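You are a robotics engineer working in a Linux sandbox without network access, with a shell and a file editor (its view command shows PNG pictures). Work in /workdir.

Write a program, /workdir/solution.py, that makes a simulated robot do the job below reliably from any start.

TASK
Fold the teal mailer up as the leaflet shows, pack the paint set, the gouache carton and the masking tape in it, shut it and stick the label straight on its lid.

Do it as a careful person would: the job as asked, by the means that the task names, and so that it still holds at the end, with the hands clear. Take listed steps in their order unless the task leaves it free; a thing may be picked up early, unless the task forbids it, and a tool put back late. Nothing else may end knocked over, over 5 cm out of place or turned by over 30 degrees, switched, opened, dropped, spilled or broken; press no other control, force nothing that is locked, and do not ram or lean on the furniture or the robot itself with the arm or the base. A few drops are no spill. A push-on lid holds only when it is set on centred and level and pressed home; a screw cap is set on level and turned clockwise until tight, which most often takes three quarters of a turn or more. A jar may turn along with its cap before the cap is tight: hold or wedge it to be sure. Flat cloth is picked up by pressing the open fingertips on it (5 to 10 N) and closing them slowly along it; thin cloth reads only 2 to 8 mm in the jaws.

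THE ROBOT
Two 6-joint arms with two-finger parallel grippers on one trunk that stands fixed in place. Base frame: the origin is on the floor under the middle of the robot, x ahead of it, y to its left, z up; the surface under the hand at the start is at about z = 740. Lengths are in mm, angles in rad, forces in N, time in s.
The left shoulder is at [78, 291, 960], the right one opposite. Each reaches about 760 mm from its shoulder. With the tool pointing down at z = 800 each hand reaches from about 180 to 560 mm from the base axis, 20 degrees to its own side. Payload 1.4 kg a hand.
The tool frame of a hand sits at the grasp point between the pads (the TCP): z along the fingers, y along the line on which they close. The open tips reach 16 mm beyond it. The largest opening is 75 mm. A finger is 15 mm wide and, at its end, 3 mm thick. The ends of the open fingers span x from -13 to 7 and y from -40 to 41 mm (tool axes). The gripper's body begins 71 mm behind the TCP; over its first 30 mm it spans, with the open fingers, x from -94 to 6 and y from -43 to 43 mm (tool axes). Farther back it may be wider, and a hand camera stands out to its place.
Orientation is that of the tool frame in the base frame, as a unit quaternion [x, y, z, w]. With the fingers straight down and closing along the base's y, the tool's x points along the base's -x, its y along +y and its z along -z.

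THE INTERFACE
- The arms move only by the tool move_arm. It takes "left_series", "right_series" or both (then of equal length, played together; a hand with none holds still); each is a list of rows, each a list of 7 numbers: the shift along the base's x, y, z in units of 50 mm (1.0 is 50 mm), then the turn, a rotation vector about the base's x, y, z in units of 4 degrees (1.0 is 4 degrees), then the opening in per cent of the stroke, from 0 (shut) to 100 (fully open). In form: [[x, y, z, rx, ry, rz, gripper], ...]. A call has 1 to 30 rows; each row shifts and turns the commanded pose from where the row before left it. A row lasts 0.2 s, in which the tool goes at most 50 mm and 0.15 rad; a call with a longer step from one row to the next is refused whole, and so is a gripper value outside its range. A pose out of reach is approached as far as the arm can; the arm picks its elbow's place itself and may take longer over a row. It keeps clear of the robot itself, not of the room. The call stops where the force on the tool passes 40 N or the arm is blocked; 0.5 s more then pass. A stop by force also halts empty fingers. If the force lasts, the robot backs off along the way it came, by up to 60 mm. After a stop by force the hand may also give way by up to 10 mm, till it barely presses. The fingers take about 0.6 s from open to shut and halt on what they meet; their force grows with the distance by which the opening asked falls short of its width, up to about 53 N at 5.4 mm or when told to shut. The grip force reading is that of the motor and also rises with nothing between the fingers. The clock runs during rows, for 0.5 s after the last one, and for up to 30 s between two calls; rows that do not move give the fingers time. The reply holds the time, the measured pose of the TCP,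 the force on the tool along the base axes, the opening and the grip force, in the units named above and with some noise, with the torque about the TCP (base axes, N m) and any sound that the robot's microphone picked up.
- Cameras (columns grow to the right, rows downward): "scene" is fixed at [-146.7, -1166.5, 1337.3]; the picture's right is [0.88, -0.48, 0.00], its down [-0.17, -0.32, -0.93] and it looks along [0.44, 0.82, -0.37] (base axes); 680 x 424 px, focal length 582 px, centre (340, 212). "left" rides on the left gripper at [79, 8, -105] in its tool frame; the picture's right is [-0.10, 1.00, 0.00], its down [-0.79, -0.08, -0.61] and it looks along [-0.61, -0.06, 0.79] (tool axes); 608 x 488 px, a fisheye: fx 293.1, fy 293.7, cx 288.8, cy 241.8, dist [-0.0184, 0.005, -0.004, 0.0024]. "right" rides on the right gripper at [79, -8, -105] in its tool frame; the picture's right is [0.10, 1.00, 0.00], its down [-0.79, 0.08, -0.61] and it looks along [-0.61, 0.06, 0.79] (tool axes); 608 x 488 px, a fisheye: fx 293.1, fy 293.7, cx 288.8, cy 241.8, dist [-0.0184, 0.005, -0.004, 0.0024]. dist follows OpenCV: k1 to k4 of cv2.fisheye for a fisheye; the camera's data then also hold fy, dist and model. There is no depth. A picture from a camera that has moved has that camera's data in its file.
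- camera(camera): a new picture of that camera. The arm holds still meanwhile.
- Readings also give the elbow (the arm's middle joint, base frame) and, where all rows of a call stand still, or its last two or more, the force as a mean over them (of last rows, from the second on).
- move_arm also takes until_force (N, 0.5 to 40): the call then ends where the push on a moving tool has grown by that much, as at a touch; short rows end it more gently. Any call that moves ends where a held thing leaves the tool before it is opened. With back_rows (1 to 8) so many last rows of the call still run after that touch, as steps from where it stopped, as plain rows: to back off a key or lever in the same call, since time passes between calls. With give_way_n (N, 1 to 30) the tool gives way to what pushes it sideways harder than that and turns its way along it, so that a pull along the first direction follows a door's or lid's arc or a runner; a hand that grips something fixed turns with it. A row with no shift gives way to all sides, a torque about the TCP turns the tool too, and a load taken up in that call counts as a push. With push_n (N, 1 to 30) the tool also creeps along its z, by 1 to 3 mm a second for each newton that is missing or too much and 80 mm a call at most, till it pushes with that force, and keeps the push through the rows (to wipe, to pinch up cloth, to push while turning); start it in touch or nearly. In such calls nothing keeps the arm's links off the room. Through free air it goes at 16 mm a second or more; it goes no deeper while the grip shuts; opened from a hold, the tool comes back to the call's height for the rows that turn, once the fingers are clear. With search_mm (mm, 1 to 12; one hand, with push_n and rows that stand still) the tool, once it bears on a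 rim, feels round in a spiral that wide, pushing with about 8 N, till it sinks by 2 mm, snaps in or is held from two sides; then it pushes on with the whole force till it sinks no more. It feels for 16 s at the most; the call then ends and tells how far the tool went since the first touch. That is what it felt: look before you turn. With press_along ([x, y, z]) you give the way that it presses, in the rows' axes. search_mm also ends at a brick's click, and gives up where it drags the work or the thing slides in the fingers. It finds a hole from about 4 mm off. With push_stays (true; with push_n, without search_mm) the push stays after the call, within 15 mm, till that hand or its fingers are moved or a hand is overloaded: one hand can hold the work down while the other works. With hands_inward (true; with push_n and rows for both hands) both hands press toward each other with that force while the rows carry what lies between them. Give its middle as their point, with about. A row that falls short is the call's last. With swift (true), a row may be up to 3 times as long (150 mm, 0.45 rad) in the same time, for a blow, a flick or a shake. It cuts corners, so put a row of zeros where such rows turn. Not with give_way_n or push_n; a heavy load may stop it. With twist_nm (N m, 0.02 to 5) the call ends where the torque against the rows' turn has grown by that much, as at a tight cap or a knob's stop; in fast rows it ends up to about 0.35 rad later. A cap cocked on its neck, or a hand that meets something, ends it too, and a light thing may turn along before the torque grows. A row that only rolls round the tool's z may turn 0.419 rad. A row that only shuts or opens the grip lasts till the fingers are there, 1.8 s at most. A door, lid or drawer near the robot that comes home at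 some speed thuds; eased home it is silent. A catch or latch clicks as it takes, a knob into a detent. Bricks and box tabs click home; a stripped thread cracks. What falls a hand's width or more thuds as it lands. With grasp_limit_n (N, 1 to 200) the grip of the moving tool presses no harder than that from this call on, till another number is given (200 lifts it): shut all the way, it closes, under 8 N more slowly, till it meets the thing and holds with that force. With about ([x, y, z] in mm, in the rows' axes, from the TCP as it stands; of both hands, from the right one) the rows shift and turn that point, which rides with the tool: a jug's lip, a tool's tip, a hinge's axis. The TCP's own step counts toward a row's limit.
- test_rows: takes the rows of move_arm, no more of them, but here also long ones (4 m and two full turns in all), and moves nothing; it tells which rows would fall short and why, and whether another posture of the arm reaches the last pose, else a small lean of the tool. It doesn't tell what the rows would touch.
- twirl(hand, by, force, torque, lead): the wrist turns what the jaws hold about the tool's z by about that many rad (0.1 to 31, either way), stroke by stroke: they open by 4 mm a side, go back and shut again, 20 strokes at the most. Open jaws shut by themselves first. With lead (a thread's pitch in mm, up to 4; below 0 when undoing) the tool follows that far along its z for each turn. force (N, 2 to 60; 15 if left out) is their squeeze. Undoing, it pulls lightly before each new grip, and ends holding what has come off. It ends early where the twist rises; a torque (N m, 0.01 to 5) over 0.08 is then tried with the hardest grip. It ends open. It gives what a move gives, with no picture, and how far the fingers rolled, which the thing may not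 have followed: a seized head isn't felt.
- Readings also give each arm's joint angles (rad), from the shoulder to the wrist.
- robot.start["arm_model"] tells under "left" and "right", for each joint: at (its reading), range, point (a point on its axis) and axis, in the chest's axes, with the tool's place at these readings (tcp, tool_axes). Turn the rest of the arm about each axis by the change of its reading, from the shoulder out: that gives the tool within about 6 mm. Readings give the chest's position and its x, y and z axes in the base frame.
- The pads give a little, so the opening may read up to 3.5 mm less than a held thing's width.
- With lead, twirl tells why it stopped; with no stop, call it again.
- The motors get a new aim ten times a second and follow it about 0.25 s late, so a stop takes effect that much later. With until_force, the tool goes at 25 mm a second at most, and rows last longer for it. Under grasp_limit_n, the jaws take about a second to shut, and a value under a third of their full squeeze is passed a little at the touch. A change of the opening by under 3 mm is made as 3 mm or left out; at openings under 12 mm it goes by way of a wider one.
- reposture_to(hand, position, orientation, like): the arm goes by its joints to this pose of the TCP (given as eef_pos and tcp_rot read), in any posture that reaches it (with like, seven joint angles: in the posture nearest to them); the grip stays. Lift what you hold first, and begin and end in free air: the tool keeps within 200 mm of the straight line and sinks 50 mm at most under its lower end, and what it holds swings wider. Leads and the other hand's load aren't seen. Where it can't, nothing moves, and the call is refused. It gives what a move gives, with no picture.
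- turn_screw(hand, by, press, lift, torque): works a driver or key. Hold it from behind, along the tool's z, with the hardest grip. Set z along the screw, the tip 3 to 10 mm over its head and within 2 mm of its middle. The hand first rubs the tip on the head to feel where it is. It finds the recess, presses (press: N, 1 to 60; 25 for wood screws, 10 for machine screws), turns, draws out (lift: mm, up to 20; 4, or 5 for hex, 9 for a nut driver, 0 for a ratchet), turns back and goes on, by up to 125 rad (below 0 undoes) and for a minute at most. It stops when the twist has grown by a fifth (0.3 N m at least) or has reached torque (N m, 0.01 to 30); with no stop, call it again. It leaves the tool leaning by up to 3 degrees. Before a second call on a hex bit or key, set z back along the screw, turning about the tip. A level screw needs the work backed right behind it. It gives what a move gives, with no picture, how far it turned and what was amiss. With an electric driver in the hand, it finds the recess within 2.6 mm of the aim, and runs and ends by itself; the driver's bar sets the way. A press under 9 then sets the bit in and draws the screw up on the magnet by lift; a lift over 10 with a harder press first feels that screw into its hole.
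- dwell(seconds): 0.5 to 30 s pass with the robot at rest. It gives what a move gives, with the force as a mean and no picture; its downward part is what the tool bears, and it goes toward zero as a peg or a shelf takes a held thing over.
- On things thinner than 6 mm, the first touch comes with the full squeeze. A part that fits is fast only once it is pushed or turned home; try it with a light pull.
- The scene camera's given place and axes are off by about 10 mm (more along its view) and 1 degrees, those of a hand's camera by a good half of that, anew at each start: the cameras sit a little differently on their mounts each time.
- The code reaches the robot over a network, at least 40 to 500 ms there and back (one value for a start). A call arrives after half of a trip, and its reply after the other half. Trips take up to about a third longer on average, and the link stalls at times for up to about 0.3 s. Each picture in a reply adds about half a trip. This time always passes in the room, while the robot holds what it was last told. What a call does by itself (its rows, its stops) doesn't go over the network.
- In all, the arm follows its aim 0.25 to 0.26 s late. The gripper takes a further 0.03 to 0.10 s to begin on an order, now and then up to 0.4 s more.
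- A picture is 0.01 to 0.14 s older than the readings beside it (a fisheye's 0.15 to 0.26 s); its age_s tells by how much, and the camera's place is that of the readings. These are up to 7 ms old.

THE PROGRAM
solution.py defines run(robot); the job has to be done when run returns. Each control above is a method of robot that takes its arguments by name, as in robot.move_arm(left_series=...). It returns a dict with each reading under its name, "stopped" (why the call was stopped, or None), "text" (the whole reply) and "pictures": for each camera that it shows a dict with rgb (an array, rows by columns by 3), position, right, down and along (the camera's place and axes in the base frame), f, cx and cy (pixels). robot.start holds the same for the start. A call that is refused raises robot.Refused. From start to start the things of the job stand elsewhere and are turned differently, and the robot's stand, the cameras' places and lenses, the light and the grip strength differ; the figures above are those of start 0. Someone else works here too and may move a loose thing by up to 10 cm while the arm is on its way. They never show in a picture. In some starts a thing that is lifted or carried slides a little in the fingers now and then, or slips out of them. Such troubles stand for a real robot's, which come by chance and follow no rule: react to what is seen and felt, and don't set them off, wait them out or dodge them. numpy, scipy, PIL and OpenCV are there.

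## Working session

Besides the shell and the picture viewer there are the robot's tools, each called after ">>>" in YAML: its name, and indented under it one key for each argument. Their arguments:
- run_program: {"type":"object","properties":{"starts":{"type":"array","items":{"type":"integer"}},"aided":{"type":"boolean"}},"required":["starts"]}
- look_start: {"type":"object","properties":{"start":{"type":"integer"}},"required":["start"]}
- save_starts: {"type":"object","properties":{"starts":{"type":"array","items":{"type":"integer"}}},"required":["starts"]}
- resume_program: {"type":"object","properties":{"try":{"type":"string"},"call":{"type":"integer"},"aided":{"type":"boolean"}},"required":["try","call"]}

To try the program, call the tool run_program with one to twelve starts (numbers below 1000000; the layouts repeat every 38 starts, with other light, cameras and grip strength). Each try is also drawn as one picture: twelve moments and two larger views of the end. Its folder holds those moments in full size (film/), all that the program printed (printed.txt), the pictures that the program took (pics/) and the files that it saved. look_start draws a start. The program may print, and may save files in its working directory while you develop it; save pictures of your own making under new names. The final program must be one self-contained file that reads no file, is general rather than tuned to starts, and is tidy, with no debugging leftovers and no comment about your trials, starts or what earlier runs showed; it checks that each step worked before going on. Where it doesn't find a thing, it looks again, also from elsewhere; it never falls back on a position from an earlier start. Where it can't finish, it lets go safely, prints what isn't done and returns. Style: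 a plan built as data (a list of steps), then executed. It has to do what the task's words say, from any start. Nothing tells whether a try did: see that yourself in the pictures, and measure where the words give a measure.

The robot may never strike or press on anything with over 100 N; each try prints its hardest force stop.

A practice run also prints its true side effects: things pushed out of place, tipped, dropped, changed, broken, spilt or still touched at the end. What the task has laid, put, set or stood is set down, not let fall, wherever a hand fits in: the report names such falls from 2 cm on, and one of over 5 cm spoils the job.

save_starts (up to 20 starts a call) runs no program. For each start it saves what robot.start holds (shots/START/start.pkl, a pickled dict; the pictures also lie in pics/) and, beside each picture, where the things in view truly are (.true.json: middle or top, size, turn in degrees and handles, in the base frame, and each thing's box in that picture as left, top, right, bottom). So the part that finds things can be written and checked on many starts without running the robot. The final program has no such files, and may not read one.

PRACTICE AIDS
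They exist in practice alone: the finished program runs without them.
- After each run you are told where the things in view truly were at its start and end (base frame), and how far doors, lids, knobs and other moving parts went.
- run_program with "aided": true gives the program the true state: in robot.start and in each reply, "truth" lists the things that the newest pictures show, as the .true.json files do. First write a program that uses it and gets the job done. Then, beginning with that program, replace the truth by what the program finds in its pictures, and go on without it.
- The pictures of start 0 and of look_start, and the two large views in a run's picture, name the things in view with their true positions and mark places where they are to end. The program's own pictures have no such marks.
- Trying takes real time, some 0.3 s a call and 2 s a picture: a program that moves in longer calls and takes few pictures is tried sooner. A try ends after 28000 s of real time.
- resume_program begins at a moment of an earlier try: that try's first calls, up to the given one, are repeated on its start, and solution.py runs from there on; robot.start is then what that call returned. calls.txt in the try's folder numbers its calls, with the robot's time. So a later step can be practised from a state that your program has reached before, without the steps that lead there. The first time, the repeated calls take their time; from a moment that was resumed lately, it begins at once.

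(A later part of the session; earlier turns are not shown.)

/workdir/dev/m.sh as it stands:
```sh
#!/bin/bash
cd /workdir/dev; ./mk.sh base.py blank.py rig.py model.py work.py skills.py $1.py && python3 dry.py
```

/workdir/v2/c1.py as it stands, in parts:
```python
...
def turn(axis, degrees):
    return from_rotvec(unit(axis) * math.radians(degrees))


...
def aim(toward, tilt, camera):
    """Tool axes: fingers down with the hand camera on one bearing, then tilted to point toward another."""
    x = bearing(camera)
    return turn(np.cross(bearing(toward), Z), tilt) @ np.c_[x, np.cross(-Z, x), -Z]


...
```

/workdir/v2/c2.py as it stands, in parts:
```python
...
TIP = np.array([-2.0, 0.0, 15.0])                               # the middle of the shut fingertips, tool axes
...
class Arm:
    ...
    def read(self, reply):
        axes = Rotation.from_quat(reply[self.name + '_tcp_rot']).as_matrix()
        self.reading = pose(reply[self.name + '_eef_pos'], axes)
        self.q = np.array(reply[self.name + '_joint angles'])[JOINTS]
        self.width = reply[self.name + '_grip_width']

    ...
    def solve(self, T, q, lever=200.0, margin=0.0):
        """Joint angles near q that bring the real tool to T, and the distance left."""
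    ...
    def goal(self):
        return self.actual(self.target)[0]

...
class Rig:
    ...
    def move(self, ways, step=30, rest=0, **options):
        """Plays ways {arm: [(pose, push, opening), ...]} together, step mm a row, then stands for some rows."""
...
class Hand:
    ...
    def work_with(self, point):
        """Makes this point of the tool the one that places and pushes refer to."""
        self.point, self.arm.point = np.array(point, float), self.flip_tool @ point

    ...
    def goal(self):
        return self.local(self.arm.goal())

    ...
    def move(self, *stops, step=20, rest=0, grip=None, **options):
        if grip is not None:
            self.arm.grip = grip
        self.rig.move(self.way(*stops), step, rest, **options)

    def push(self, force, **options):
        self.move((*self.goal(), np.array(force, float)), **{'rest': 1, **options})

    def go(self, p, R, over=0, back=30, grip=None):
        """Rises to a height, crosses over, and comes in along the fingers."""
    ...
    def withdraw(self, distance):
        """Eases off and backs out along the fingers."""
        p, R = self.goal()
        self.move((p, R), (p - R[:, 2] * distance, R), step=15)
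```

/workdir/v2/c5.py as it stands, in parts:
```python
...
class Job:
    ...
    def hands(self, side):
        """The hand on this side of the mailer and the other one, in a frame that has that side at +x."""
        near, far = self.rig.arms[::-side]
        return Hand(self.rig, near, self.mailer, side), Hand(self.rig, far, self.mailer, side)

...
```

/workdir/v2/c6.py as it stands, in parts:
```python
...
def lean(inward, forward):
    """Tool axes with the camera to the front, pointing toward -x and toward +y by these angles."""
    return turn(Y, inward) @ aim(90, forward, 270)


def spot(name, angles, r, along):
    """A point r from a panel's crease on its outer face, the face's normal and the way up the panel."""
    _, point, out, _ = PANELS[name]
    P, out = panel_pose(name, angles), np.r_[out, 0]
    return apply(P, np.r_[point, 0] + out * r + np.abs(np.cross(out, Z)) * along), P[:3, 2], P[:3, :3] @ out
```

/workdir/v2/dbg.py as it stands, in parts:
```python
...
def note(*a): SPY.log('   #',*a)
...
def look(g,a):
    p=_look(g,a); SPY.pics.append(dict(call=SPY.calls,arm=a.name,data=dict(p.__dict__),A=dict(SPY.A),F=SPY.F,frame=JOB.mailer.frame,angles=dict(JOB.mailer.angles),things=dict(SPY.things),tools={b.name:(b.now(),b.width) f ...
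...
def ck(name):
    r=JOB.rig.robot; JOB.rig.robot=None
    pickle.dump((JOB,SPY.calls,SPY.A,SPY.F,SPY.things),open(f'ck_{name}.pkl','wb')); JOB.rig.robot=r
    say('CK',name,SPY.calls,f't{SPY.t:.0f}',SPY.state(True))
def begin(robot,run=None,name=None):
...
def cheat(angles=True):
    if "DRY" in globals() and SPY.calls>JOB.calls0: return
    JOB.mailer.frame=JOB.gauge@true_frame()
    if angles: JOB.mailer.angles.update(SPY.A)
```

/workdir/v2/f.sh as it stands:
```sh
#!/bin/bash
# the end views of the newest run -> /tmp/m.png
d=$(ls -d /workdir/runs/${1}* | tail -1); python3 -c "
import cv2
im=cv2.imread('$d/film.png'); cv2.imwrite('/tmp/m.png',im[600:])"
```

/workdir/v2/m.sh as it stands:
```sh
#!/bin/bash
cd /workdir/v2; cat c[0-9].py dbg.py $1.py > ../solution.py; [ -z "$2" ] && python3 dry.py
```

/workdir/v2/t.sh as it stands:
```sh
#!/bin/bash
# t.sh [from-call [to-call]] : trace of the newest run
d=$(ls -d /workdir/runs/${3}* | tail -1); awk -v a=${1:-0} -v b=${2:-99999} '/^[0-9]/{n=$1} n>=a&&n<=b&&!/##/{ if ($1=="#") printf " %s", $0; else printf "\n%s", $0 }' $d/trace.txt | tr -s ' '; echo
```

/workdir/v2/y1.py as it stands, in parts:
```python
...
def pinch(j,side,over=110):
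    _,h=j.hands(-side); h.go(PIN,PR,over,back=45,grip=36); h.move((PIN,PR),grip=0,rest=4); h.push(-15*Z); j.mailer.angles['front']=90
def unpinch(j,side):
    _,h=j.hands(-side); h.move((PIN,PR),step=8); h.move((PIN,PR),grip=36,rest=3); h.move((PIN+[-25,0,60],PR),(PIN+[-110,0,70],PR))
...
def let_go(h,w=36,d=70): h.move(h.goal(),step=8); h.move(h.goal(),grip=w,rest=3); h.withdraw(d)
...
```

```bash
cd /workdir/v2 && cat dbg.py dry.py drypatch.py lib.py p.py; for i in 13 14 15 16 17 18; do echo "--- x$i"; cat x$i.py; done
```

```text
# ================================================================ development harness
import sys,types,pickle,glob,traceback,os,time
np.set_printoptions(precision=1,suppress=True,linewidth=200)
NAMES={'front wall':'front','back wall':'back','lid':'lid','tuck flap':'flap'}
for s_,n_ in {1:'right',-1:'left'}.items():
    for k_,v_ in {'front ear':'front ear','back ear':'back ear','lid wing':'wing','outer wall':'outer','wall top':'top','inner wall':'inner'}.items(): NAMES[n_+' '+k_]=(v_,s_)
def short(n): return n[:2] if isinstance(n,str) else ''.join(w[0] for w in n[0].split()).upper()+('r' if n[1]>0 else 'l')
HAND_BALLS=np.array([[-4,0,0,10],[-14,0,-22,22],[-25,0,-48,32],[-62,0,-58,24],[-18,20,-85,26],[-18,-20,-85,26],[-70,20,-85,26],[-70,-20,-85,26],[-44,0,-125,32],[-44,0,-166,36],[75,0,-115,22],[45,0,-125,12],[15,0,-125,12]],float)
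GUARD=np.array([[0,-3,-4,7,8],[0,-86,-5,-57,11],[0,-2,28,-58,9],[0,-2,-28,-58,9],[0,-38,-6,-132,19],[0,-89,35,-71,7],[0,-85,-38,-86,8],[0,-43,0,-162,34],[0,91,0,-118,7],[0,48,0,-117,7],
  [1,34,-3,-13,29],[2,-1,9,-1,49],[2,-9,-42,71,23],[2,-17,-39,12,26],[1,-30,2,-4,31],[3,-3,7,-10,47],[3,-4,8,22,44],[3,-2,-32,65,32],[3,0,-27,107,37],[3,-12,-30,142,38],[3,-24,-32,178,39],[3,0,0,224,46],[3,-11,3,266,56],[3,-41,-45,212,49]],float)
def _axes(z,x):
    z=unit(z); x=unit(x-z*(x@z)); return np.c_[x,np.cross(z,x),z]
def gap(A,B): return (norm(A[:,None,:3]-B[None,:,:3],axis=2)-A[:,None,3]-B[None,:,3]).min()
def guard(a,q):
    T,P,A=a.nominal(q); F=np.array([T,pose(P[4],_axes(A[5],A[4])),pose(P[3],_axes(A[4],A[3])),pose(P[3],_axes(P[2]-P[3],A[3]))])[GUARD[:,0].astype(int)]
    return np.c_[np.einsum('kij,kj->ki',F[:,:3,:3],GUARD[:,1:4])+F[:,:3,3],GUARD[:,4]]
def balls(a,q,real=True):
    T=a.actual(q)[0] if real else a.nominal(q)[0]
    return np.c_[apply(T,HAND_BALLS[:,:3]),HAND_BALLS[:,3]]
def hand_points(w):
    P=[]
    for z,x0,t in zip(*[np.interp(np.linspace(15,-57,19),[-57,-40,-20,0,15],v) for v in ([-57,-40,-20,0,15],[-100,-58,-39,-20,-8],[22,16,9,5,3])]):
        for x in np.linspace(x0,5,max(3,int((5-x0)/8))):
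            for s in (1,-1): P+=[(x,s*w/2,z),(x,s*(w/2+t),z)]
    P+=[(x,y,z) for x in np.linspace(-94,6,9) for y in np.linspace(-43,43,7) for z in (-63,-90)]
    P+=[(-44+30*math.cos(a),30*math.sin(a),z) for a in np.arange(8)*math.pi/4 for z in (-110,-140,-170,-195)]
    P+=[(x,y,z) for x in (62,88) for y in (-22,0,22) for z in (-98,-130)]
    return np.array(P,float)
from scipy.spatial import cKDTree
import functools
@functools.lru_cache(None)
def cloud(w):
    P=list(hand_points(w))+[(x,y,z) for x in np.linspace(-94,6,11) for y in np.linspace(-43,43,10) for z in (-63,-76,-89,-102) if z in (-63,-102) or x in (-94,6) or abs(y)==43]
    P+=[(x,y,-122) for x in range(0,70,10) for y in (-10,10)]+[(x,y,z) for x in (62,75,88) for y in (-22,-11,0,11,22) for z in (-98,-114,-130)]
    P+=[(-44+33*cos(a),33*sin(a),z) for a in range(0,360,24) for z in range(-110,-200,-12)]
    P=np.array(P,float); return P,cKDTree(P)
def apart(A,wa,B,wb):
    return cloud(5*round(wa/5))[1].query(apply(inv(A)@B,cloud(5*round(wb/5))[0]),distance_upper_bound=60)[0].min().clip(0,60)-3
def panel_gap(P,angles,name):
    L=apply(inv(panel_pose(name,angles)),P); a=np.array(PANELS[name][3],float); d=np.roll(a,-1,0)-a; r=L[:,None,:2]-a
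    t=np.clip((r*d).sum(2)/(d*d).sum(1),0,1); e=norm(r-t[...,None]*d,axis=2).min(1)
    cross=((r[...,1]<0)!=(r[...,1]<d[:,1]))&(r[...,0]<d[:,0]*r[...,1]/(d[:,1]+1e-9)); e[cross.sum(1)%2==1]=0
    return np.hypot(e,np.maximum(np.abs(L[:,2]-1.5)-1.5,0))
def clear(T,w,angles,skip=25,below=12):
    H=hand_points(w); P=apply(T,H[H[:,2]<15-skip])
    d={short(n):panel_gap(P,angles,n).min() for n in PANELS}; d['table']=P[:,2].min()
    return {n:round(v) for n,v in sorted(d.items(),key=lambda t:t[1])[:3] if v<below}
class Spy:
    def __init__(s,robot):
        s.robot=robot; s.start=robot.start; s.calls=0; s.A={}; s.F=None; s.things={}; s.shown={}; s.t=0; s.see(robot.start); s.file=open('trace.txt','w'); s.warn={}; s.pics=[]; s.sounds=[]
    def see(s,r):
        s.t=r.get('time',s.t); s.last=r
        for t in r.get('truth') or []:
            n=t['name'].replace('teal mailer ',''); s.things[n]=t
            if n in NAMES and 'now' in t: s.A[NAMES[n]]=t['now']
            if n=='teal mailer': s.F=t
    def state(s,full=False):
        d={short(n):round(v) for n,v in s.A.items()}
        if s.F: d['@']=(*[round(c) for c in s.F['centre']],round(s.F['yaw']),round(s.F.get('tilt',0)))
        o=' '.join(f'{k}={v}'.replace(' ','') for k,v in d.items() if (v if full else v!=s.shown.get(k,0))); s.shown=d; return o
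    def log(s,*a): print(*a,file=s.file,flush=True)
    def __getattr__(s,name):
        if name=='Refused': return s.robot.Refused
        def call(**kw):
            r=getattr(s.robot,name)(**kw); s.calls+=1; s.see(r); return r
        return call
SPY=None; JOB=None
def note(*a): SPY.log('   #',*a)
def say(*a): print(*a); SPY.log('   ##',*a)
_row=Arm.row; _send=Rig.send; _look=Rig.look
def row(a,T,push,grip):
    r=_row(a,T,push,grip); a.__dict__.setdefault('_rows',[]).append((a.target,a.target+a.bend,grip)); return r
def send(g,rows,options):
    n=max(map(len,rows.values())); Q=[a.__dict__.pop('_rows',None) or [(a.target,a.target+a.bend,a.grip)]*n for a in g.arms]; w=[]
    gs=min(apart(*[v for a,q in zip(g.arms,Q) for v in (a.actual(q[i][0])[0],q[i][2])]) for i in range(n)); gc=min(gap(*(guard(a,q[i][1]) for a,q in zip(g.arms,Q))) for i in range(n))
    if gs<10 or gc<10: w.append(f'GAP{gs:.0f}/{gc:.0f}')
    for a,q in zip(g.arms,Q):
        if a.name+'_series' not in rows: continue
        qc=np.array([x[1] for x in q]); lim=np.minimum(qc-a.limits[0],a.limits[1]-qc).min(0)
        if lim.min()<.02: w.append(f'{a.name[0]}JOINT{lim.argmin()}')
        B=np.concatenate([balls(a,x,False) for x in qc])
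        if 'DRY' in globals() and JOB.mailer.frame is not None:
            Fi=inv(JOB.mailer.frame); A=JOB.mailer.angles; hits={}
            for i,x in enumerate(q):
                T=Fi@a.actual(x[0])[0]
                for k,v in clear(T,x[2],A,0 if TRAVEL else 35,12 if TRAVEL else 3).items(): hits[k]=min(hits.get(k,(99,)),(v,i))
                G=guard(a,x[0])[10:]; P=apply(Fi,G[:,:3]); v=min([(panel_gap(P,A,k)-G[:,3]).min() for k in PANELS]+[(P[:,2]-G[:,3]).min()])
                if v<10: hits['arm']=min(hits.get('arm',(99,)),(round(v),i))
            if hits: w.append(a.name[0]+'HIT '+' '.join(f'{k}:{v}@{i}' for k,(v,i) in hits.items()))
        if ((B[:,0]-B[:,3]<165)&(B[:,2]-B[:,3]<860)).any(): w.append(a.name[0]+'BODY')
    try:
        r=_send(g,rows,options)
        if r: w.append(f'HALT{r}')
        return r
    except Trouble as e: w.append('STOP '+str(e)); raise
    finally:
        F=JOB.mailer.frame if JOB.mailer.frame is not None else np.eye(4); o=[]
        for a in g.arms:
            if a.name+'_series' not in rows: continue
            T=inv(F)@a.now(); p=apply(T,a.point); e=p-apply(inv(F)@a.goal(),a.point); f=F[:3,:3].T@a.push
            i=lambda v:','.join(f'{x:.0f}' for x in v)
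            o.append(f'{a.name[0].upper()} {i(p)} e{i(e)}'+(f' f{i(f)}' if norm(f) else '')+f' w{a.width:.0f}')
            c=clear(T,a.width,SPY.A or JOB.mailer.angles,below=4)
            if c: o.append('!'+','.join(c))
        snd=[l for l in SPY.last['text'].split('\n') if 'sound' in l.lower() or 'heard' in l.lower()]
        SPY.log(SPY.calls,*o,'|',SPY.state(),*w,*snd)
        if w: SPY.warn[SPY.calls]=w
def look(g,a):
    p=_look(g,a); SPY.pics.append(dict(call=SPY.calls,arm=a.name,data=dict(p.__dict__),A=dict(SPY.A),F=SPY.F,frame=JOB.mailer.frame,angles=dict(JOB.mailer.angles),things=dict(SPY.things),tools={b.name:(b.now(),b.width) for b in g.arms})); return p
TRAVEL=False; _travel=Rig.travel
def travel(g,*a,**k):
    global TRAVEL
    TRAVEL=True
    try: _travel(g,*a,**k)
    finally: TRAVEL=False
Rig.travel=travel
Arm.row=row; Rig.send=send; Rig.look=look
_m=types.ModuleType('sol'); sys.modules['sol']=_m
for _k,_v in list(globals().items()):
    if isinstance(_v,type) and _v.__module__==Arm.__module__ and _v is not Arm: setattr(_m,_k,_v); _v.__module__='sol'
_m.Arm=Arm; Arm.__module__='sol'
def ck(name):
    r=JOB.rig.robot; JOB.rig.robot=None
    pickle.dump((JOB,SPY.calls,SPY.A,SPY.F,SPY.things),open(f'ck_{name}.pkl','wb')); JOB.rig.robot=r
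    say('CK',name,SPY.calls,f't{SPY.t:.0f}',SPY.state(True))
def begin(robot,run=None,name=None):
    global SPY,JOB
    SPY=Spy(robot)
    if run:
        JOB,SPY.calls,SPY.A,SPY.F,SPY.things=pickle.load(open(glob.glob(f'/workdir/runs/{run}_*/ck_{name}.pkl')[0],'rb')); JOB.rig.robot=SPY; SPY.state(); JOB.calls0=SPY.calls
        if 'DRY' in globals(): robot.bind(JOB); SPY.A={}
    else:
        JOB=Job(SPY)
        if 'DRY' in globals(): robot.bind(JOB)
    return JOB
def run(robot):
    try: experiment(robot)
    except Trouble as e: say('TROUBLE',e)
    except Exception: say(traceback.format_exc()[-900:])
    finally:
        if SPY:
            say('END',SPY.calls,f't{SPY.t:.0f}',SPY.state(True),list(SPY.warn)); pickle.dump(SPY.pics,open('pics.pkl','wb'))
def true_frame(): return on_table(*SPY.F['centre'][:2],SPY.F['yaw'])
def cheat(angles=True):
    if "DRY" in globals() and SPY.calls>JOB.calls0: return
    JOB.mailer.frame=JOB.gauge@true_frame()
    if angles: JOB.mailer.angles.update(SPY.A)
"""Kinematic dry run of ../solution.py"""
import sys,os,pickle,numpy as np
src=open('/workdir/solution.py').read(); ns={'__name__':'solx'}
os.makedirs('/tmp/dry',exist_ok=True); os.chdir('/tmp/dry')
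exec(compile(src,'/workdir/solution.py','exec'),ns); ns['DRY']=True
Rot=ns['Rotation']; st=pickle.load(open('/workdir/shots/11/start.pkl','rb')); st.pop('truth',None)
class Mock:
    start=st; t=0
    def bind(s,job): s.g=job.rig
    def reply(s):
        r=dict(time=round(s.t,1),stopped=None,text='',truth=[],pictures=st['pictures'])
        for a in s.g.arms:
            h=a.name; q=a.target+a.bend*ns['FLEX']/(1+ns['FLEX']); T=a.nominal(q)[0]
            r[h+'_eef_pos']=T[:3,3]; r[h+'_tcp_rot']=Rot.from_matrix(T[:3,:3]).as_quat(); r[h+'_joint angles']=np.insert(q,2,0)
            r[h+'_grip_width']=a.grip; r[h+'_force']=[0,0,0]; r[h+'_grip_force']=0; r[h+'_ft_torque']=[0,0,0]
        return r
    def move_arm(s,left_series=None,right_series=None,**kw):
        s.t+=.7+.2*len(left_series or right_series); return s.reply()
    def camera(s,camera): return s.reply()
    Refused=KeyError
    def reposture_to(s,**k): return s.reply()
    def dwell(s,seconds): return s.reply()
exec(open('/workdir/v2/drypatch.py').read(),ns)
ns['run'](Mock())
def _vb(self,arm,picture):
    self.mailer.frame=on_table(424,25,-67); self.survey.views.append((arm,arm.q,None,0,np.zeros(6)))
Job.view_blank=_vb
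Job.sight=lambda s,*a,**k:None
import glob,pickle,json,sys,time
for _f in ('c1','c2','c3'): exec(open(f'/workdir/v2/{_f}.py').read())
np.set_printoptions(precision=1,suppress=True,linewidth=200)
def start(s): return pickle.load(open(f'/workdir/shots/{s}/start.pkl','rb'))
def truth(s):
    T={}
    for c in ('scene','left','right'):
        for t in json.load(open(f'/workdir/shots/{s}/pics/000_{c}.true.json'))['things']: T[t['name']]=t
    return T
def sheet(ims,n,fn='/tmp/m.png'):
    H=max(i.shape[0] for i in ims); W=max(i.shape[1] for i in ims)
    ims=[cv2.copyMakeBorder(np.ascontiguousarray(i),0,H-i.shape[0],0,W-i.shape[1],0) for i in ims]
    while len(ims)%n: ims.append(ims[0]*0)
    cv2.imwrite(fn,np.vstack([np.hstack(ims[i:i+n]) for i in range(0,len(ims),n)])[...,::-1])
import sys
exec(open('/workdir/v2/off.py').read())
run=sys.argv[1]; P=pics(run); sel=eval(sys.argv[2]) if len(sys.argv)>2 else range(len(P))
crop=eval(sys.argv[3]) if len(sys.argv)>3 else None
ims=[P[i]['p'].rgb for i in sel]
if crop: ims=[cv2.resize(i[crop[1]:crop[3],crop[0]:crop[2]],None,fx=crop[4],fy=crop[4],interpolation=cv2.INTER_CUBIC) for i in ims]
sheet(ims,min(len(ims),int(sys.argv[4]) if len(sys.argv)>4 else 2)); print([P[i]['call'] for i in sel])
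--- x13
def chain(a,b,c,r,y=-10,name='inner'):
    return spot((name,1),{('outer',1):a,('top',1):b,('inner',1):c},r,y)
PIN=np.array([-35,-56.5,32.]); PR=aim(0,28,180)
def fork(x,z,w,tilt,y=-5,f=(0,0,0),fw=25):
    """inner pad end at x,z"""
    R=lean(tilt,fw); return np.array([x,y,z])+w/2*np.array([cos(tilt),0,-sin(tilt)]),R,np.array(f,float)
def scoop(a,b,c,tilt,y,force,d=20):
    e,n,up=chain(a,b,c,53,y); s=min(max(a+b+c,99-tilt),400)
    back=np.array([cos(s),0,sin(s)]); return e-d*back-3*np.cross(back,Y),lean(tilt,25),n*force
def under(j,side):
    near,far=j.hands(side); far.work_with(TIP); near.work_with(TIP)
    far.move((PIN+Z*32,PR),step=8,rest=2)
    R=lean(38,25)
    near.go(np.array([222,-30,14.]),R,60,back=20,grip=0)
    near.move(([222,-30,7],R),([196,-30,7],R,-1.5*X),step=5,rest=2)
    j.rig.move({**far.way((PIN+Z*3,PR),(PIN,PR,-Z),(PIN,PR,-18*Z)),**near.way(scoop(9,5,3,40,-25,.7))},step=8,rest=1); ck('under')
    for s in ((22,11,6,44,-20,1.2),(38,18,9,46,-15,1.5),(55,22,9,46,-10,1.5),(72,23,9,44,-10,2),(88,25,10,42,-10,2)):
        near.move(scoop(*s),step=8)
    ck('up')
def roll(j,side):
    near,far=j.hands(side)
    for x,z,w,t,y,f in ((70,78,50,35,-5,(-2,0,-1)),(58,68,53,32,-5,(-2,0,-2))):
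        near.move(fork(x,z,w,t,y,f),step=8,grip=w,rest=1)
    ck('over')
    for x,z,w,t,f in ((52,58,48,24,(-3,0,-4)),(53,45,43,14,(-3,0,-7)),(57,35,38,6,(-3,0,-10)),(65,28,30,2,(-3,0,-10)),(75,26,20,0,(-2,0,-6)),(85,26,10,0,(-1,0,-2))):
        near.move(fork(x,z,w,t,-5,f),step=6,grip=w,rest=1)
    near.move(fork(85,26,10,0,-5),grip=0,rest=3); ck('shut')
    near.move(fork(85,26,10,0,-5),grip=30,rest=3); near.withdraw(60); ck('open')
--- x14
exec(open('/workdir/v2/x13.py').read().split('def experiment')[0])
def experiment(robot):
    j=begin(robot,'072','pulled'); near,far=j.hands(1); near.work_with(TIP); R=lean(0,25)
    near.move(([200,-20,80],R))
    far.move((PIN,PR),step=8); under(j,1); roll(j,1)
--- x15
exec(open('/workdir/v2/x13.py').read().split('def experiment')[0])
def experiment(robot):
    j=begin(robot,'072','pulled'); near,far=j.hands(1); near.work_with(TIP); R=lean(0,24)
    near.move(([92,4,60],R),([92,4,22],R),step=10,rest=1,grip=30)
    near.move(([90,4,22],R),grip=0,rest=6,grasp_limit_n=8)
    near.move(([90,2,8],R,-6*Z),step=4,rest=2); near.push(-12*Z); j.rig.look(near.arm)
    near.push(-12*Z,grasp_limit_n=200,rest=4); ck('both')
    far.move((PIN,PR),step=8); far.move((PIN,PR),grip=40,rest=3); far.withdraw(70); ck('free')
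--- x16
exec(open('/workdir/v2/x13.py').read().split('def experiment')[0])
def drag(j,hand,wall,press=14):
    hand.work_with(TIP); R=lean(0,22)
    at=lambda a:spot(('back ear',1),{'back':a,('back ear',1):90},33,56.5+9)[0]*[0,1,1]+[90,0,0]
    hand.go(at(wall)+[5,0,0],R,110,back=55,grip=40)
    hand.move((at(wall),R),grip=0,rest=6,grasp_limit_n=8)
    hand.move((at(wall),R,-Z),(at((wall+90)/2),R,-5*Z),(at(90),R,-8*Z),step=4,rest=1); hand.push(-press*Z); hand.push(-press*Z,grasp_limit_n=200,rest=3)
def experiment(robot):
    j=begin(robot,'074','up'); near,far=j.hands(1); near.work_with(TIP)
    near.move(*[scoop(*s,0)[:2] for s in ((72,23,9,44,-10),(55,15,5,46,-10),(35,10,0,46,-10))],step=12,rest=1)
    far.move((PIN,PR),step=8); far.move((PIN,PR),grip=40,rest=3); far.withdraw(70); ck('free')
    L,_=j.hands(-1); drag(j,L,72); ck('held')
    for s in ((55,15,6,46,-10,1),(72,20,8,44,-10,2),(88,25,10,42,-10,2)): near.move(scoop(*s),step=8)
    roll(j,1)
--- x17
exec(open('/workdir/v2/x16.py').read().split('def experiment(robot):\n    j=begin(robot,\'074\'')[0])
def experiment(robot):
    j=begin(robot,'078','up'); near,far=j.hands(1); near.work_with(TIP)
    for x,z,w,t,f in ((76,78,20,30,(-1,0,-1)),(78,70,45,25,(-1,0,-1.5)),(76,66,62,28,(-1,0,-1.5)),(58,66,53,30,(-3,0,-2)),(52,58,48,24,(-3,0,-3)),(53,45,43,14,(-3,0,-5)),(57,35,38,6,(-3,0,-7)),(65,28,30,2,(-3,0,-7)),(75,26,20,0,(-2,0,-5)),(85,26,10,0,(-1,0,-2))):
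        near.move(fork(x,z,w,t,-5,f,32),step=6,grip=w,rest=1)
    near.move(fork(85,26,10,0,-5,fw=32),grip=0,rest=3); j.rig.look(near.arm); j.rig.look(far.arm); ck('shut')
    near.move(fork(85,26,10,0,-5,fw=32),grip=50,rest=3); ck('open')
--- x18
exec(open('/workdir/v2/y1.py').read())
def experiment(robot):
    j=begin(robot,'080','held'); back2(j); h,L=j.hands(1)
    slide(j,L,on_table(410,30,-90)); ck('slid')
    ear(j,h,1,'front'); ck('e1'); j.mailer.angles['back']=68; ear(j,h,1,'back',150); j.mailer.angles['back']=58; ck('e2'); drag(j,h,1); ck('drag')
    L.move((PIN,PR),step=8); L.move((PIN,PR),grip=36,rest=3); L.withdraw(70); L,h=j.hands(-1); j.mailer.angles['front']=82
    ear(j,L,-1,'front'); ck('e3'); ear(j,L,-1,'back'); ck('e4'); stand(j,L); ck('stood')
    under(j,-1); roll(j,-1)
```

```bash
cd /workdir/v2 && ./m.sh x19 >/dev/null; grep 'GAP\|JOI\|BODY\|HIT\|TROU' /tmp/dry/trace.txt | cut -c1-200; tail -3 /tmp/dry/trace.txt | cut -c1-300
```

```text
288 L -90,-5,28 e0,0,0 w0 !Tl,FEl,Ol |  lHIT Tl:0@0 Ol:2@0 Il:2@0
289 L -90,-5,28 e0,0,0 f0,0,-12 w0 !Tl,FEl,Ol |  lHIT Tl:0@0 Ol:2@0 Il:2@0
290 L -90,-5,28 e0,0,0 f0,0,-1 w0 !Tl,FEl,Ol |  lHIT Wl:0@4 li:2@7 Tl:0@10 Ol:2@10 Il:2@10
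291 L -90,-5,28 e0,0,0 f0,0,-12 w0 !Tl,FEl,Ol |  lHIT Tl:0@0 Ol:2@0 Il:2@0
292 L -90,-5,28 e0,0,0 w0 !Tl,FEl,Ol |  lHIT Tl:0@0 Ol:2@0 Il:2@0
298 R 30,76,182 e0,0,0 w0 !fl |  rHIT fl:1@0
299 R 30,76,182 e0,0,0 w0 !fl |  rHIT fl:1@0
300 R 30,76,182 e-0,-0,-0 f-0,-2,-12 w0 !fl |  rHIT fl:1@0
313 L -90,-5,28 e0,0,0 w40 |  GAP57/6
314 L -90,-5,28 e0,0,0 w0 !Tl,FEl,Ol |  GAP57/7 lHIT Tl:0@0 Ol:2@0 Il:2@0
315 L -90,-5,28 e0,0,0 f0,0,-12 w0 !Tl,FEl,Ol |  GAP57/9 lHIT Tl:0@0 Ol:2@0 Il:2@0
316 R 30,76,182 e0,0,0 w0 !fl |  rHIT fl:1@0
317 R 30,87,176 e0,0,0 w0 !fl |  rHIT fl:0@0
318 R 30,115,153 e0,0,0 w0 !fl |  GAP40/9 rHIT fl:0@0
319 R 30,134,124 e0,0,0 w0 !li,fl,Wr |  GAP16/4 rHIT li:0@0 fl:0@0 Wr:0@2
320 R 30,143,100 e0,0,0 w0 !li,Wr,fl |  rHIT li:0@0 fl:0@0 Wr:0@0
321 R 30,146,90 e0,0,0 w0 !li,Wr |  rHIT li:0@0 Wr:0@0
322 R 30,112,156 e0,0,0 w0 !fl |  GAP16/4 rHIT li:0@0 Wr:0@0 fl:0@0
323 R 30,112,156 e0,0,0 w0 !fl |  rHIT fl:0@0
324 R 30,112,156 e0,0,0 w40 !li,fl |  rHIT li:0@0 fl:0@0
325 R 60,68,201 e0,0,0 w40 |  rHIT li:0@0 fl:0@0
325 R 60,68,201 e0,0,0 w40 |  rHIT li:0@0 fl:0@0
   ## CK flap 325 t88 @=(425,89,741,-90,0)
   ## END 325 t88 @=(425,89,741,-90,0) [288, 289, 290, 291, 292, 298, 299, 300, 313, 314, 315, 316, 317, 318, 319, 320, 321, 322, 323, 324, 325]
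```

>>> resume_program:
  try: "092_start11"
  call: 280
  aided: true

```text
start 11: the program ran to its end; ended at 678 s after 48 calls; force stops 0; side effects: pc mailer left side is still touched; pc mailer left inner is still touched; picture: runs/093_start11/film.png
truly, at the start (base frame, mm): teal mailer middle [424.0, 25.0, 741.0], turned -67.0 degrees; paint set middle [518.0, 330.0, 750.0], turned 20.0 degrees; teal mailer inside top [428.0, 27.0, 743.0], turned -67.0 degrees; gouache carton middle [405.0, 340.0, 751.0], turned 161.0 degrees; masking tape middle [441.0, 507.0, 749.0], turned 161.0 degrees; label middle [473.0, -305.0, 815.0], turned -85.0 degrees; teal mailer left inner wall middle [353.0, 193.0, 741.0], turned to 0.0 degrees (shut 90.0, open 0.0); sienna watercolour pan middle [393.0, -558.0, 752.0], turned -91.0 degrees; teal mailer left wall top middle [365.0, 165.0, 741.0], turned to 0.0 degrees (shut 90.0, open 0.0); teal mailer left outer wall middle [377.0, 136.0, 741.0], turned to -0.0 degrees (shut 90.0, open 0.0); lime watercolour pan middle [457.0, -557.0, 752.0], turned -84.0 degrees; rose watercolour pan middle [393.0, -603.0, 752.0], turned -90.0 degrees; teal mailer left front ear middle [303.0, 98.0, 741.0], turned to -0.0 degrees (shut 90.0, open 0.0); label feeder middle [523.0, -301.0, 777.0], turned -85.0 degrees; teal mailer left back ear middle [455.0, 163.0, 741.0], turned to 0.0 degrees (shut 90.0, open 0.0); grey watercolour pan middle [457.0, -605.0, 752.0], turned -93.0 degrees
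truly, at the end (base frame, mm): teal mailer middle [403.0, 32.0, 752.0], turned -90.0 degrees; paint set middle [518.0, 330.0, 750.0], turned 20.0 degrees; teal mailer inside top [407.0, 32.0, 753.0], turned -90.0 degrees; gouache carton middle [405.0, 340.0, 751.0], turned 161.0 degrees; masking tape middle [441.0, 507.0, 749.0], turned 161.0 degrees; label middle [473.0, -305.0, 815.0], turned -85.0 degrees; teal mailer left front ear middle [377.0, 122.0, 784.0], turned to 89.5 degrees (shut 90.0, open 0.0); teal mailer left inner wall middle [408.0, 119.0, 780.0], turned to 94.6 degrees (shut 90.0, open 0.0); teal mailer left outer wall middle [408.0, 125.0, 779.0], turned to 89.6 degrees (shut 90.0, open 0.0); teal mailer left wall top middle [413.0, 122.0, 807.0], turned to 86.0 degrees (shut 90.0, open 0.0); teal mailer left back ear middle [439.0, 122.0, 772.0], turned to 89.5 degrees (shut 90.0, open 0.0); teal mailer tuck flap middle [504.0, 32.0, 911.0], turned to 67.4 degrees (shut 90.0, open 0.0); teal mailer front wall middle [352.0, 32.0, 790.0], turned to 89.9 degrees (shut 90.0, open 0.0); teal mailer right lid wing middle [478.0, -50.0, 854.0], turned to 91.8 degrees (shut 90.0, open 0.0); teal mailer left lid wing middle [478.0, 115.0, 854.0], turned to 85.1 degrees (shut 90.0, open 0.0); teal mailer back wall middle [464.0, 32.0, 768.0], turned to 88.7 degrees (shut 90.0, open 0.0)
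truly, parts that move: teal mailer left inner wall turns from 90 (shut) to 0 (open) degrees: 0 at the start, 0 to 94.6 on the way, 94.6 at the end; teal mailer left wall top turns from 90 (shut) to 0 (open) degrees: 0 at the start, 0 to 86 on the way, 86 at the end; teal mailer left outer wall turns from 90 (shut) to 0 (open) degrees: -0 at the start, -0 to 90.4 on the way, 89.6 at the end; teal mailer left front ear turns from 90 (shut) to 0 (open) degrees: -0 at the start, -0 to 89.8 on the way, 89.5 at the end; teal mailer left back ear turns from 90 (shut) to 0 (open) degrees: 0 at the start, 0 to 89.5 on the way, 89.5 at the end; teal mailer front wall turns from 90 (shut) to 0 (open) degrees: 91 at the start, 89.9 to 91 on the way, 89.9 at the end; teal mailer left lid wing turns from 90 (shut) to 0 (open) degrees: 0.2 at the start, 0.2 to 172 on the way, 85.1 at the end; teal mailer right wall top turns from 90 (shut) to 0 (open) degrees: 82.7 at the start, 82.7 to 82.7 on the way, 82.7 at the end
CK c 295 t621 Il=94 Tl=86 Ol=90 FEl=90 BEl=90 FEr=90 fr=91 ba=91 Or=90 li=-4 BEr=90 Tr=83 Wr=92 Ir=96 fl=1 @=(377,22,741,-90,0)
CK t2 300 t635 Il=94 Tl=86 Ol=90 FEl=90 BEl=90 FEr=90 fr=91 ba=91 Or=90 li=-3 BEr=90 Tr=83 Wr=92 Ir=96 fl=2 @=(389,25,742,-90,0)
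CK w2 314 t654 Il=94 Tl=86 Ol=90 FEl=90 BEl=90 FEr=90 Wl=98 fr=91 ba=91 Or=90 li=-6 BEr=90 Tr=83 Wr=92 Ir=96 fl=5 @=(390,26,742,-90,0)
CK cl 318 t664 Il=94 Tl=86 Ol=90 FEl=90 BEl=90 FEr=90 Wl=87 fr=90 ba=88 Or=90 li=22 BEr=90 Tr=83 Wr=92 Ir=96 fl=-2 @=(393,26,757,-91,16)
CK flap 328 t678 Il=95 Tl=86 Ol=90 FEl=90 BEl=90 FEr=90 Wl=85 fr=90 ba=89 Or=90 li=-15 BEr=90 Tr=83 Wr=92 Ir=96 fl=67 @=(403,32,752,-90,11)
END 328 t678 Il=95 Tl=86 Ol=90 FEl=90 BEl=90 FEr=90 Wl=85 fr=90 ba=89 Or=90 li=-15 BEr=90 Tr=83 Wr=92 Ir=96 fl=67 @=(403,32,752,-90,11) [316, 317, 318, 322, 325]
```

```bash
cd /workdir/v2 && ./t.sh 281 | cut -c1-220; ./f.sh
```

```text
281 L -32,60,182 e-2,-2,-1 w2 !fl | fl=2 @=(427,88,742,-90,0)
282 L -32,59,182 e-2,-2,-1 w40 | li=-4 fl=1 @=(427,88,741,-90,0)
283 L -55,61,238 e0,-0,1 w40 | 
284 R 423,-156,207 e-1,-0,2 w0 | 
285 L -118,-39,172 e2,1,2 w40 | 
286 L -89,-28,74 e1,-2,0 w40 | 
287 L -89,-5,28 e1,0,0 w40 | 
288 L -89,-3,29 e1,2,1 w9 !Ol,Tl,Il | Il=95 Tl=86 @=(427,92,742,-90,0)
289 L -87,-2,30 e3,3,2 f0,0,-12 w9 !Tl,Ol,Il | 
290 L -93,2,31 e-3,7,3 f0,0,-1 w9 !Tl,Il,li | Il=94 @=(380,25,743,-89,1)
291 L -90,3,32 e0,8,4 f0,0,-12 w9 !Ol,Il,li | @=(380,25,742,-89,1)
292 L -91,0,30 e-1,5,2 w9 !Tl,Il,Ol | @=(378,23,742,-90,1)
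293 L -89,-1,30 e1,4,2 w40 !li,Wl | @=(377,22,741,-90,0)
294 L -91,-32,82 e-1,-2,-0 w40 | 
295 L -201,-23,150 e-1,-3,-0 w40 | 
296 R 50,64,231 e-1,1,2 w60 | 
297 R 30,64,186 e-0,-0,2 w60 | 
298 R 31,63,185 e1,-0,1 w2 !fl | li=-5 fl=4 @=(380,23,742,-90,0)
299 R 29,73,185 e-1,-2,3 w2 !fl | @=(389,25,742,-90,0)
300 R 27,69,189 e-3,-6,7 f-0,-2,-12 w2 !fl | li=-3 fl=2
301 L -156,81,123 e1,-2,1 w0 | 
302 L -116,82,122 e1,-1,0 w0 | @=(389,25,741,-90,0)
303 L -115,59,122 e3,-4,-0 f0,-2,0 w0 !Wl | Wl=14 @=(389,25,742,-90,0) # [2. 0.] [-4.4 2.2]
304 L -115,50,124 e0,4,0 f1,-1,0 w0 | Wl=22 li=-2 fl=0 @=(388,25,741,-89,0) # [1.5 0.4] [3.2 2.8]
305 L -106,34,125 e-2,3,1 f1,-2,0 w0 | Wl=47 fl=-1 # [1.8 0.7] [3.2 1.4]
306 L -89,24,125 e2,-1,1 f2,-1,0 w0 | Wl=78 @=(388,25,742,-89,0) # [2.3 0.8] [-2. -0.5]
307 L -72,23,126 e3,-1,1 f2,-0,0 w0 | Wl=106 # [1.9 0.8] [-2.3 -1.9]
308 L -67,25,122 e-3,-3,-2 f1,1,-0 w0 | Wl=119 # [1.5 0.5] [ 4.3 -0.4]
309 L -50,37,124 e3,-2,1 f2,2,-0 w0 | Wl=162 # [2.2 0.5] [-0.2 -3.7]
310 L -50,46,117 e-2,-6,-6 f0,2,-0 w0 !fl,Wl | Wl=172 fl=2 @=(389,26,742,-90,1) # [2.1 0. ] [6.3 1.4]
311 L -47,49,120 e0,-3,-3 f1,3,-0 w0 !fl,Wl,li | fl=3 @=(390,26,743,-90,2) # [3. 0.3] [ 3. -0.7]
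312 L -48,51,121 e-0,-2,-2 f1,3,-0 w0 !fl,Wl,li | fl=4 @=(390,26,744,-90,3) # [3.4 0.3] [ 1.9 -0.2]
313 L -47,52,123 e0,-0,-0 f1,4,-0 w0 !li,fl,Wl | li=-1 @=(390,26,745,-90,4) # [3.6 0.3] [ 0.3 -0.3]
314 L -140,11,142 e1,-4,-2 w0 | Wl=98 li=-6 fl=5 @=(390,26,742,-90,0)
315 L -89,-26,76 e1,0,2 w40 | fr=90
316 L -80,-2,40 e10,3,12 w40 !fl,li,Wl | Wl=107 ba=89 li=19 fl=-1 @=(392,26,757,-91,16) GAP57/6
317 L -86,0,40 e4,5,12 w9 !li,Wl,fl | Wl=87 ba=88 li=22 fl=-2 @=(393,26,757,-91,17) GAP57/8
318 L -83,1,41 e7,6,13 f0,0,-12 w9 !li,Wl,fl | @=(393,26,757,-91,16) GAP57/9
319 R 33,67,181 e0,4,-1 w2 | 
320 R 33,64,182 e3,-21,6 w2 | Wl=86 fl=17 @=(396,25,757,-89,16) # (70, 45)
321 R 23,116,167 e-7,3,14 w2 | Il=95 Wl=85 ba=86 li=-7 fl=70 @=(404,31,754,-89,13) # (50, 85)
322 R 23,140,146 e-7,7,22 w2 !li,fl | li=-24 fl=104 @=(403,31,754,-90,13) GAP16/5 # (32, 118)
323 R 22,150,132 e-8,9,32 w2 !li,fl,Wr | li=-33 fl=124 # (20, 140)
324 R 21,153,127 e-9,9,37 w2 !li,fl,Wr | li=-36 fl=132 # (15, 150)
325 R 26,117,166 e-4,7,11 w2 | ba=88 li=-15 fl=74 @=(402,32,753,-90,12) GAP16/5
326 R 26,117,166 e-4,7,11 w2 | 
327 R 26,117,165 e-4,6,9 w40 !fl,li | ba=89 fl=67 @=(403,32,752,-90,11)
328 R 59,69,202 e-1,3,1 w40 | 
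```

View /workdir/runs/093_start11/film.png

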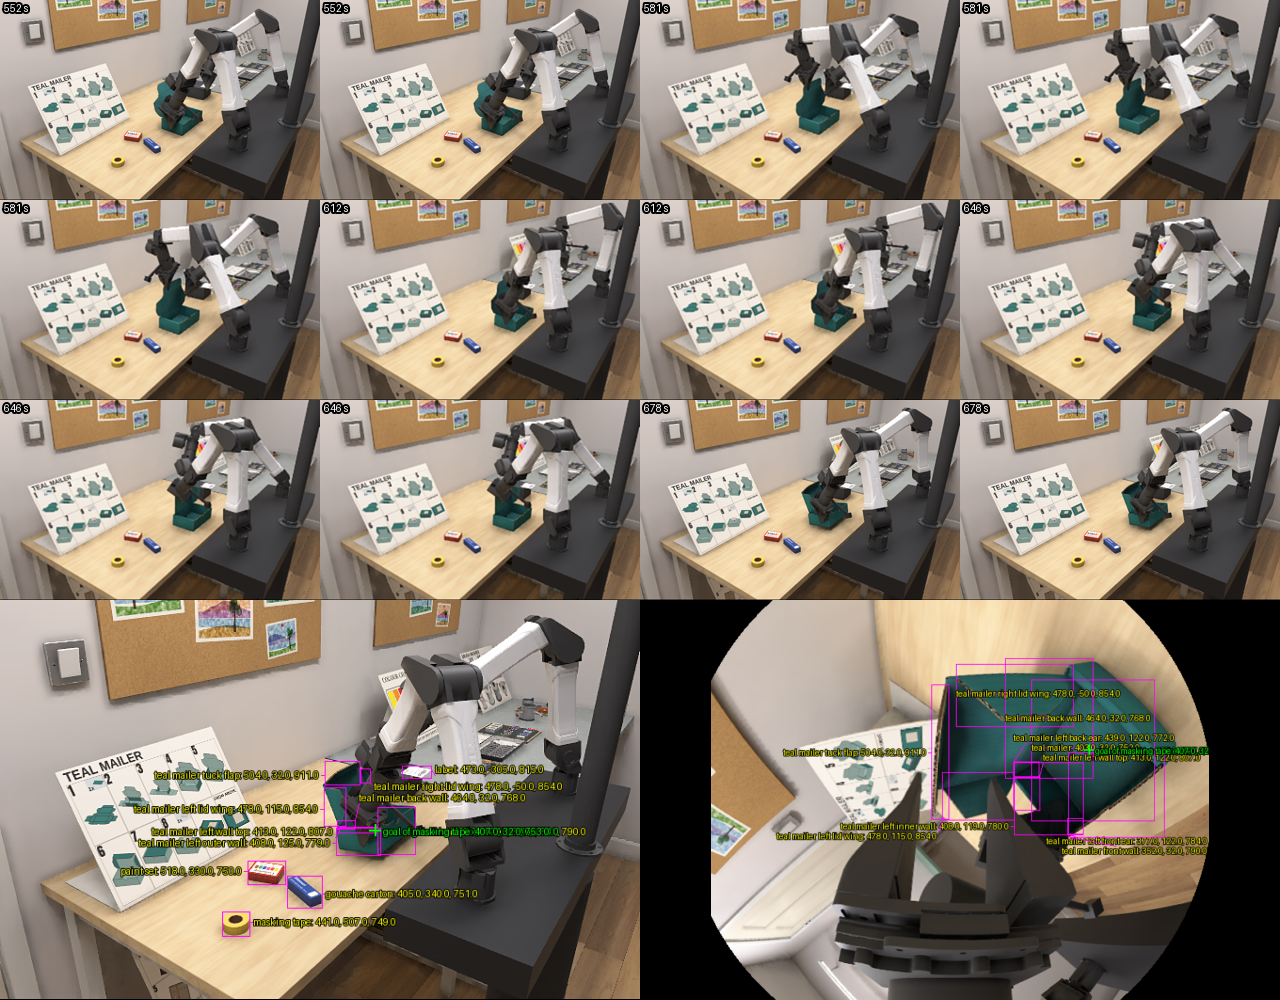

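```bash
cd /workdir/v2 && cat >> y1.py <<'EOF'
def flap(j,h,top=150):
    A=j.mailer.angles
    def at(a,f):
        p,n,up=spot('flap',{'back':A['back'],'lid':a-A['back'],'flap':f},18,-30); return p+1.5*n,turn(X,a+f-90)@aim(0,25,180)
    h.move(h.goal(),step=8)
    for s in ((70,45),(50,85),(35,115),(25,135),(20,top)): h.move(at(*s),step=12); note(s)
    h.move(at(35,115),at(55,80),step=12,rest=1); ck('folded'); let_go(h,40,70); A.update(lid=-20,flap=78)
def rest_on_wall(j,side,y=-25):
    h,_=j.hands(side); R=lean(35,25); h.work_with(TIP+np.sign(R[0,1])*3*Y)
    h.go(np.array([91.,y,68]),R,110,back=40,grip=0); h.move(([91,y,59],R,-2*Z),([91,y,59],R,-9*Z),rest=2)
def lidfork(o,f,pitch,r=28,d=None,w=None):
    """lid open by o degrees; the rear pad on the lid, the front pad on the flap"""
    A={'back':90,'lid':90-o,'flap':f}; R=turn(X,pitch)@aim(0,20,180); across=turn(X,pitch)@Y
    if d is None:
        q=spot('flap',A,r,-15)[0]; p,n,up=spot('lid',A,0,-15); s=np.linalg.solve(np.c_[up,-across][1:],(q-p)[1:]); p=p+up*s[0]; w=-s[1] if s[1]<0 else s[1]
    else: p=spot('lid',A,109-d,-15)[0]
    return p-across*w/2,R,w
def close(j):
    _,h=j.hands(-1); h.work_with(TIP); o=90-j.mailer.angles['lid']
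    p,R,w=lidfork(o+9,80,0,d=16,w=75); h.go(p,R,260,back=60,grip=75)
    for o,pitch,d,f in ((95,0,16,1),(80,0,16,1.5),(65,3,18,1.5),(52,8,22,1.5)):
        p,R,w=lidfork(o,80,pitch,d=d,w=75); h.move((p,R,f*spot('lid',{'back':90,'lid':90-o},0,0)[1],w),step=10); note(o)
    for o,f,pitch in ((44,95,10),(38,110,13),(31,112,16),(24,112,19),(18,108,22)):
        p,R,w=lidfork(o,f,pitch); h.move((p,R,np.array([0,1.5,-1.5]),w),step=6,rest=2); note(o,f,w)
    ck('in'); d=45
    for o,w,f in ((16,75,2),(8,75,3),(0,75,4),(0,75,10)):
        p,R,w=lidfork(o,90,22,d=d-(16-o)/2,w=w); h.move((p,R,-f*Z,w),step=6,rest=2); note(o)
    ck('down'); h.withdraw(70)
EOF
cat > x20.py <<'EOF'
exec(open('/workdir/v2/y1.py').read())
def experiment(robot):
    j=begin(robot,'093','w2'); cheat(); pinch(j,-1); ck('cl'); flap(j,j.hands(-1)[1]); ck('flap'); unpinch(j,-1); cheat()
    rest_on_wall(j,-1); ck('rest'); cheat(); close(j); j.hands(-1)[0].withdraw(60); j.rig.look(j.rig.left); j.rig.look(j.rig.right); ck('end')
EOF
./m.sh x20 | tail -3 | cut -c1-300; grep -v '##' /tmp/dry/trace.txt | cut -c1-150 | sed 's/e-\?0,-\?0,-\?0//'
```

```text
CK down 349 t68 @=(390,26,742,-90,0)
CK end 353 t72 @=(390,26,742,-90,0)
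END 353 t72 @=(390,26,742,-90,0) [316, 317, 318, 319, 320, 321, 322, 323, 324, 325, 326, 327, 328, 337, 338]
315 L -54,-57,73  w36 | 
316 L -35,-57,32  w36 |  GAP57/-6
317 L -35,-57,32  w0 !fr |  GAP57/-5
318 L -35,-57,32  f0,0,-15 w0 !fr |  GAP57/-2
319 R 34,62,182  w0 !fl |  rHIT fl:0@0
320 R 30,86,176  w0 !fl |  rHIT fl:0@2
   # (70, 45)
321 R 30,113,153  w0 !fl |  GAP27/10 rHIT fl:0@0
   # (50, 85)
322 R 30,130,128  w0 !li,fl,Wr |  GAP1/0 rHIT fl:0@0 li:0@1 Wr:0@2
   # (35, 115)
323 R 30,138,109  w0 !li,fl,Wr |  GAP-0/22 rHIT li:0@0 fl:0@0 Wr:0@0
   # (25, 135)
324 R 30,141,97  w0 !li,Wr |  GAP4/17 rHIT li:0@0 fl:0@0 Wr:0@0
   # (20, 150)
325 R 30,106,159  w0 !fl |  GAP-0/-3 rHIT li:0@0 Wr:0@0 fl:0@1
326 R 30,106,159  w0 !fl |  GAP26/6 rHIT fl:0@0
327 R 30,106,159  w40 !li,fl |  GAP26/6 rHIT li:0@0 fl:0@0
328 R 60,61,204  w40 |  GAP26/3 rHIT li:0@0 fl:0@0
329 L -35,-57,32  w0 !fr | 
330 L -35,-57,32  w36 | 
331 L -145,-56,102  w36 | 
332 L -112,-42,98  w0 | 
333 L -91,-25,68  w0 | 
334 L -91,-25,59  f0,0,-9 w0 | 
335 R 36,65,194  w75 | 
336 R 15,65,137  w75 | 
337 R 15,29,149  f-0,-1,0 w75 !fl |  rHIT fl:3@11
   # 95
338 R 15,4,149  f-0,-1,-0 w75 !fl |  rHIT fl:0@0
   # 80
339 R 15,-18,138  f-0,-1,-1 w75 | 
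   # 65
340 R 15,-33,121  f-0,-1,-1 w75 | 
   # 52
341 R 15,-23,115  f0,1,-1 w36 | 
   # 44 95 36.49389983890388
342 R 15,-22,102  f0,2,-1 w36 | 
   # 38 110 36.44672301184214
343 R 15,-25,91  f0,2,-1 w38 | 
   # 31 112 38.31669649849671
344 R 15,-26,80  f0,2,-1 w41 | 
   # 24 112 41.08962639650027
345 R 15,-28,71  f0,2,-1 w44 | 
   # 18 108 44.48297931842584
346 R 15,-39,62  f0,0,-2 w75 | 
   # 16
347 R 15,-45,54  f0,0,-3 w75 | 
   # 8
348 R 15,-50,44  f0,0,-4 w75 | 
   # 0
349 R 15,-50,44  f0,0,-10 w75 | 
   # 0
350 R 39,-75,105  w75 | 
351 L -120,-50,105  w0 | 
```

```bash
cd /workdir/v2 && cat >> y1.py <<'EOF'
def clamp(j,side,p=(90,-25,38),R=lean(4,38)):
    h,_=j.hands(side); p=np.array(p,float); h.go(p,R,back=45,grip=36); h.move((p,R),grip=0,rest=4); h.push(-12*Z)
EOF
cat > x20.py <<'EOF'
exec(open('/workdir/v2/y1.py').read())
def experiment(robot):
    j=begin(robot,'093','w2'); cheat(); clamp(j,-1); ck('cl'); flap(j,j.hands(-1)[1]); ck('flap'); let_go(j.hands(-1)[0],36,50); cheat()
    rest_on_wall(j,-1); ck('rest'); cheat(); close(j); j.hands(-1)[0].withdraw(60); j.rig.look(j.rig.left); j.rig.look(j.rig.right); ck('end')
EOF
./m.sh x20 | tail -1 | cut -c1-300; grep 'GAP\|JOI\|BODY\|TROU\|lHIT' /tmp/dry/trace.txt | cut -c1-150 | sed 's/e-\?0,-\?0,-\?0//'
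```

```text
END 353 t67 @=(390,26,742,-90,0) [318, 319, 320, 321, 322, 323, 324, 325, 326, 327, 328, 337, 338]
318 L -90,-25,38  f0,0,-12 w0 !Tl,Ol,Il |  lBODY
```

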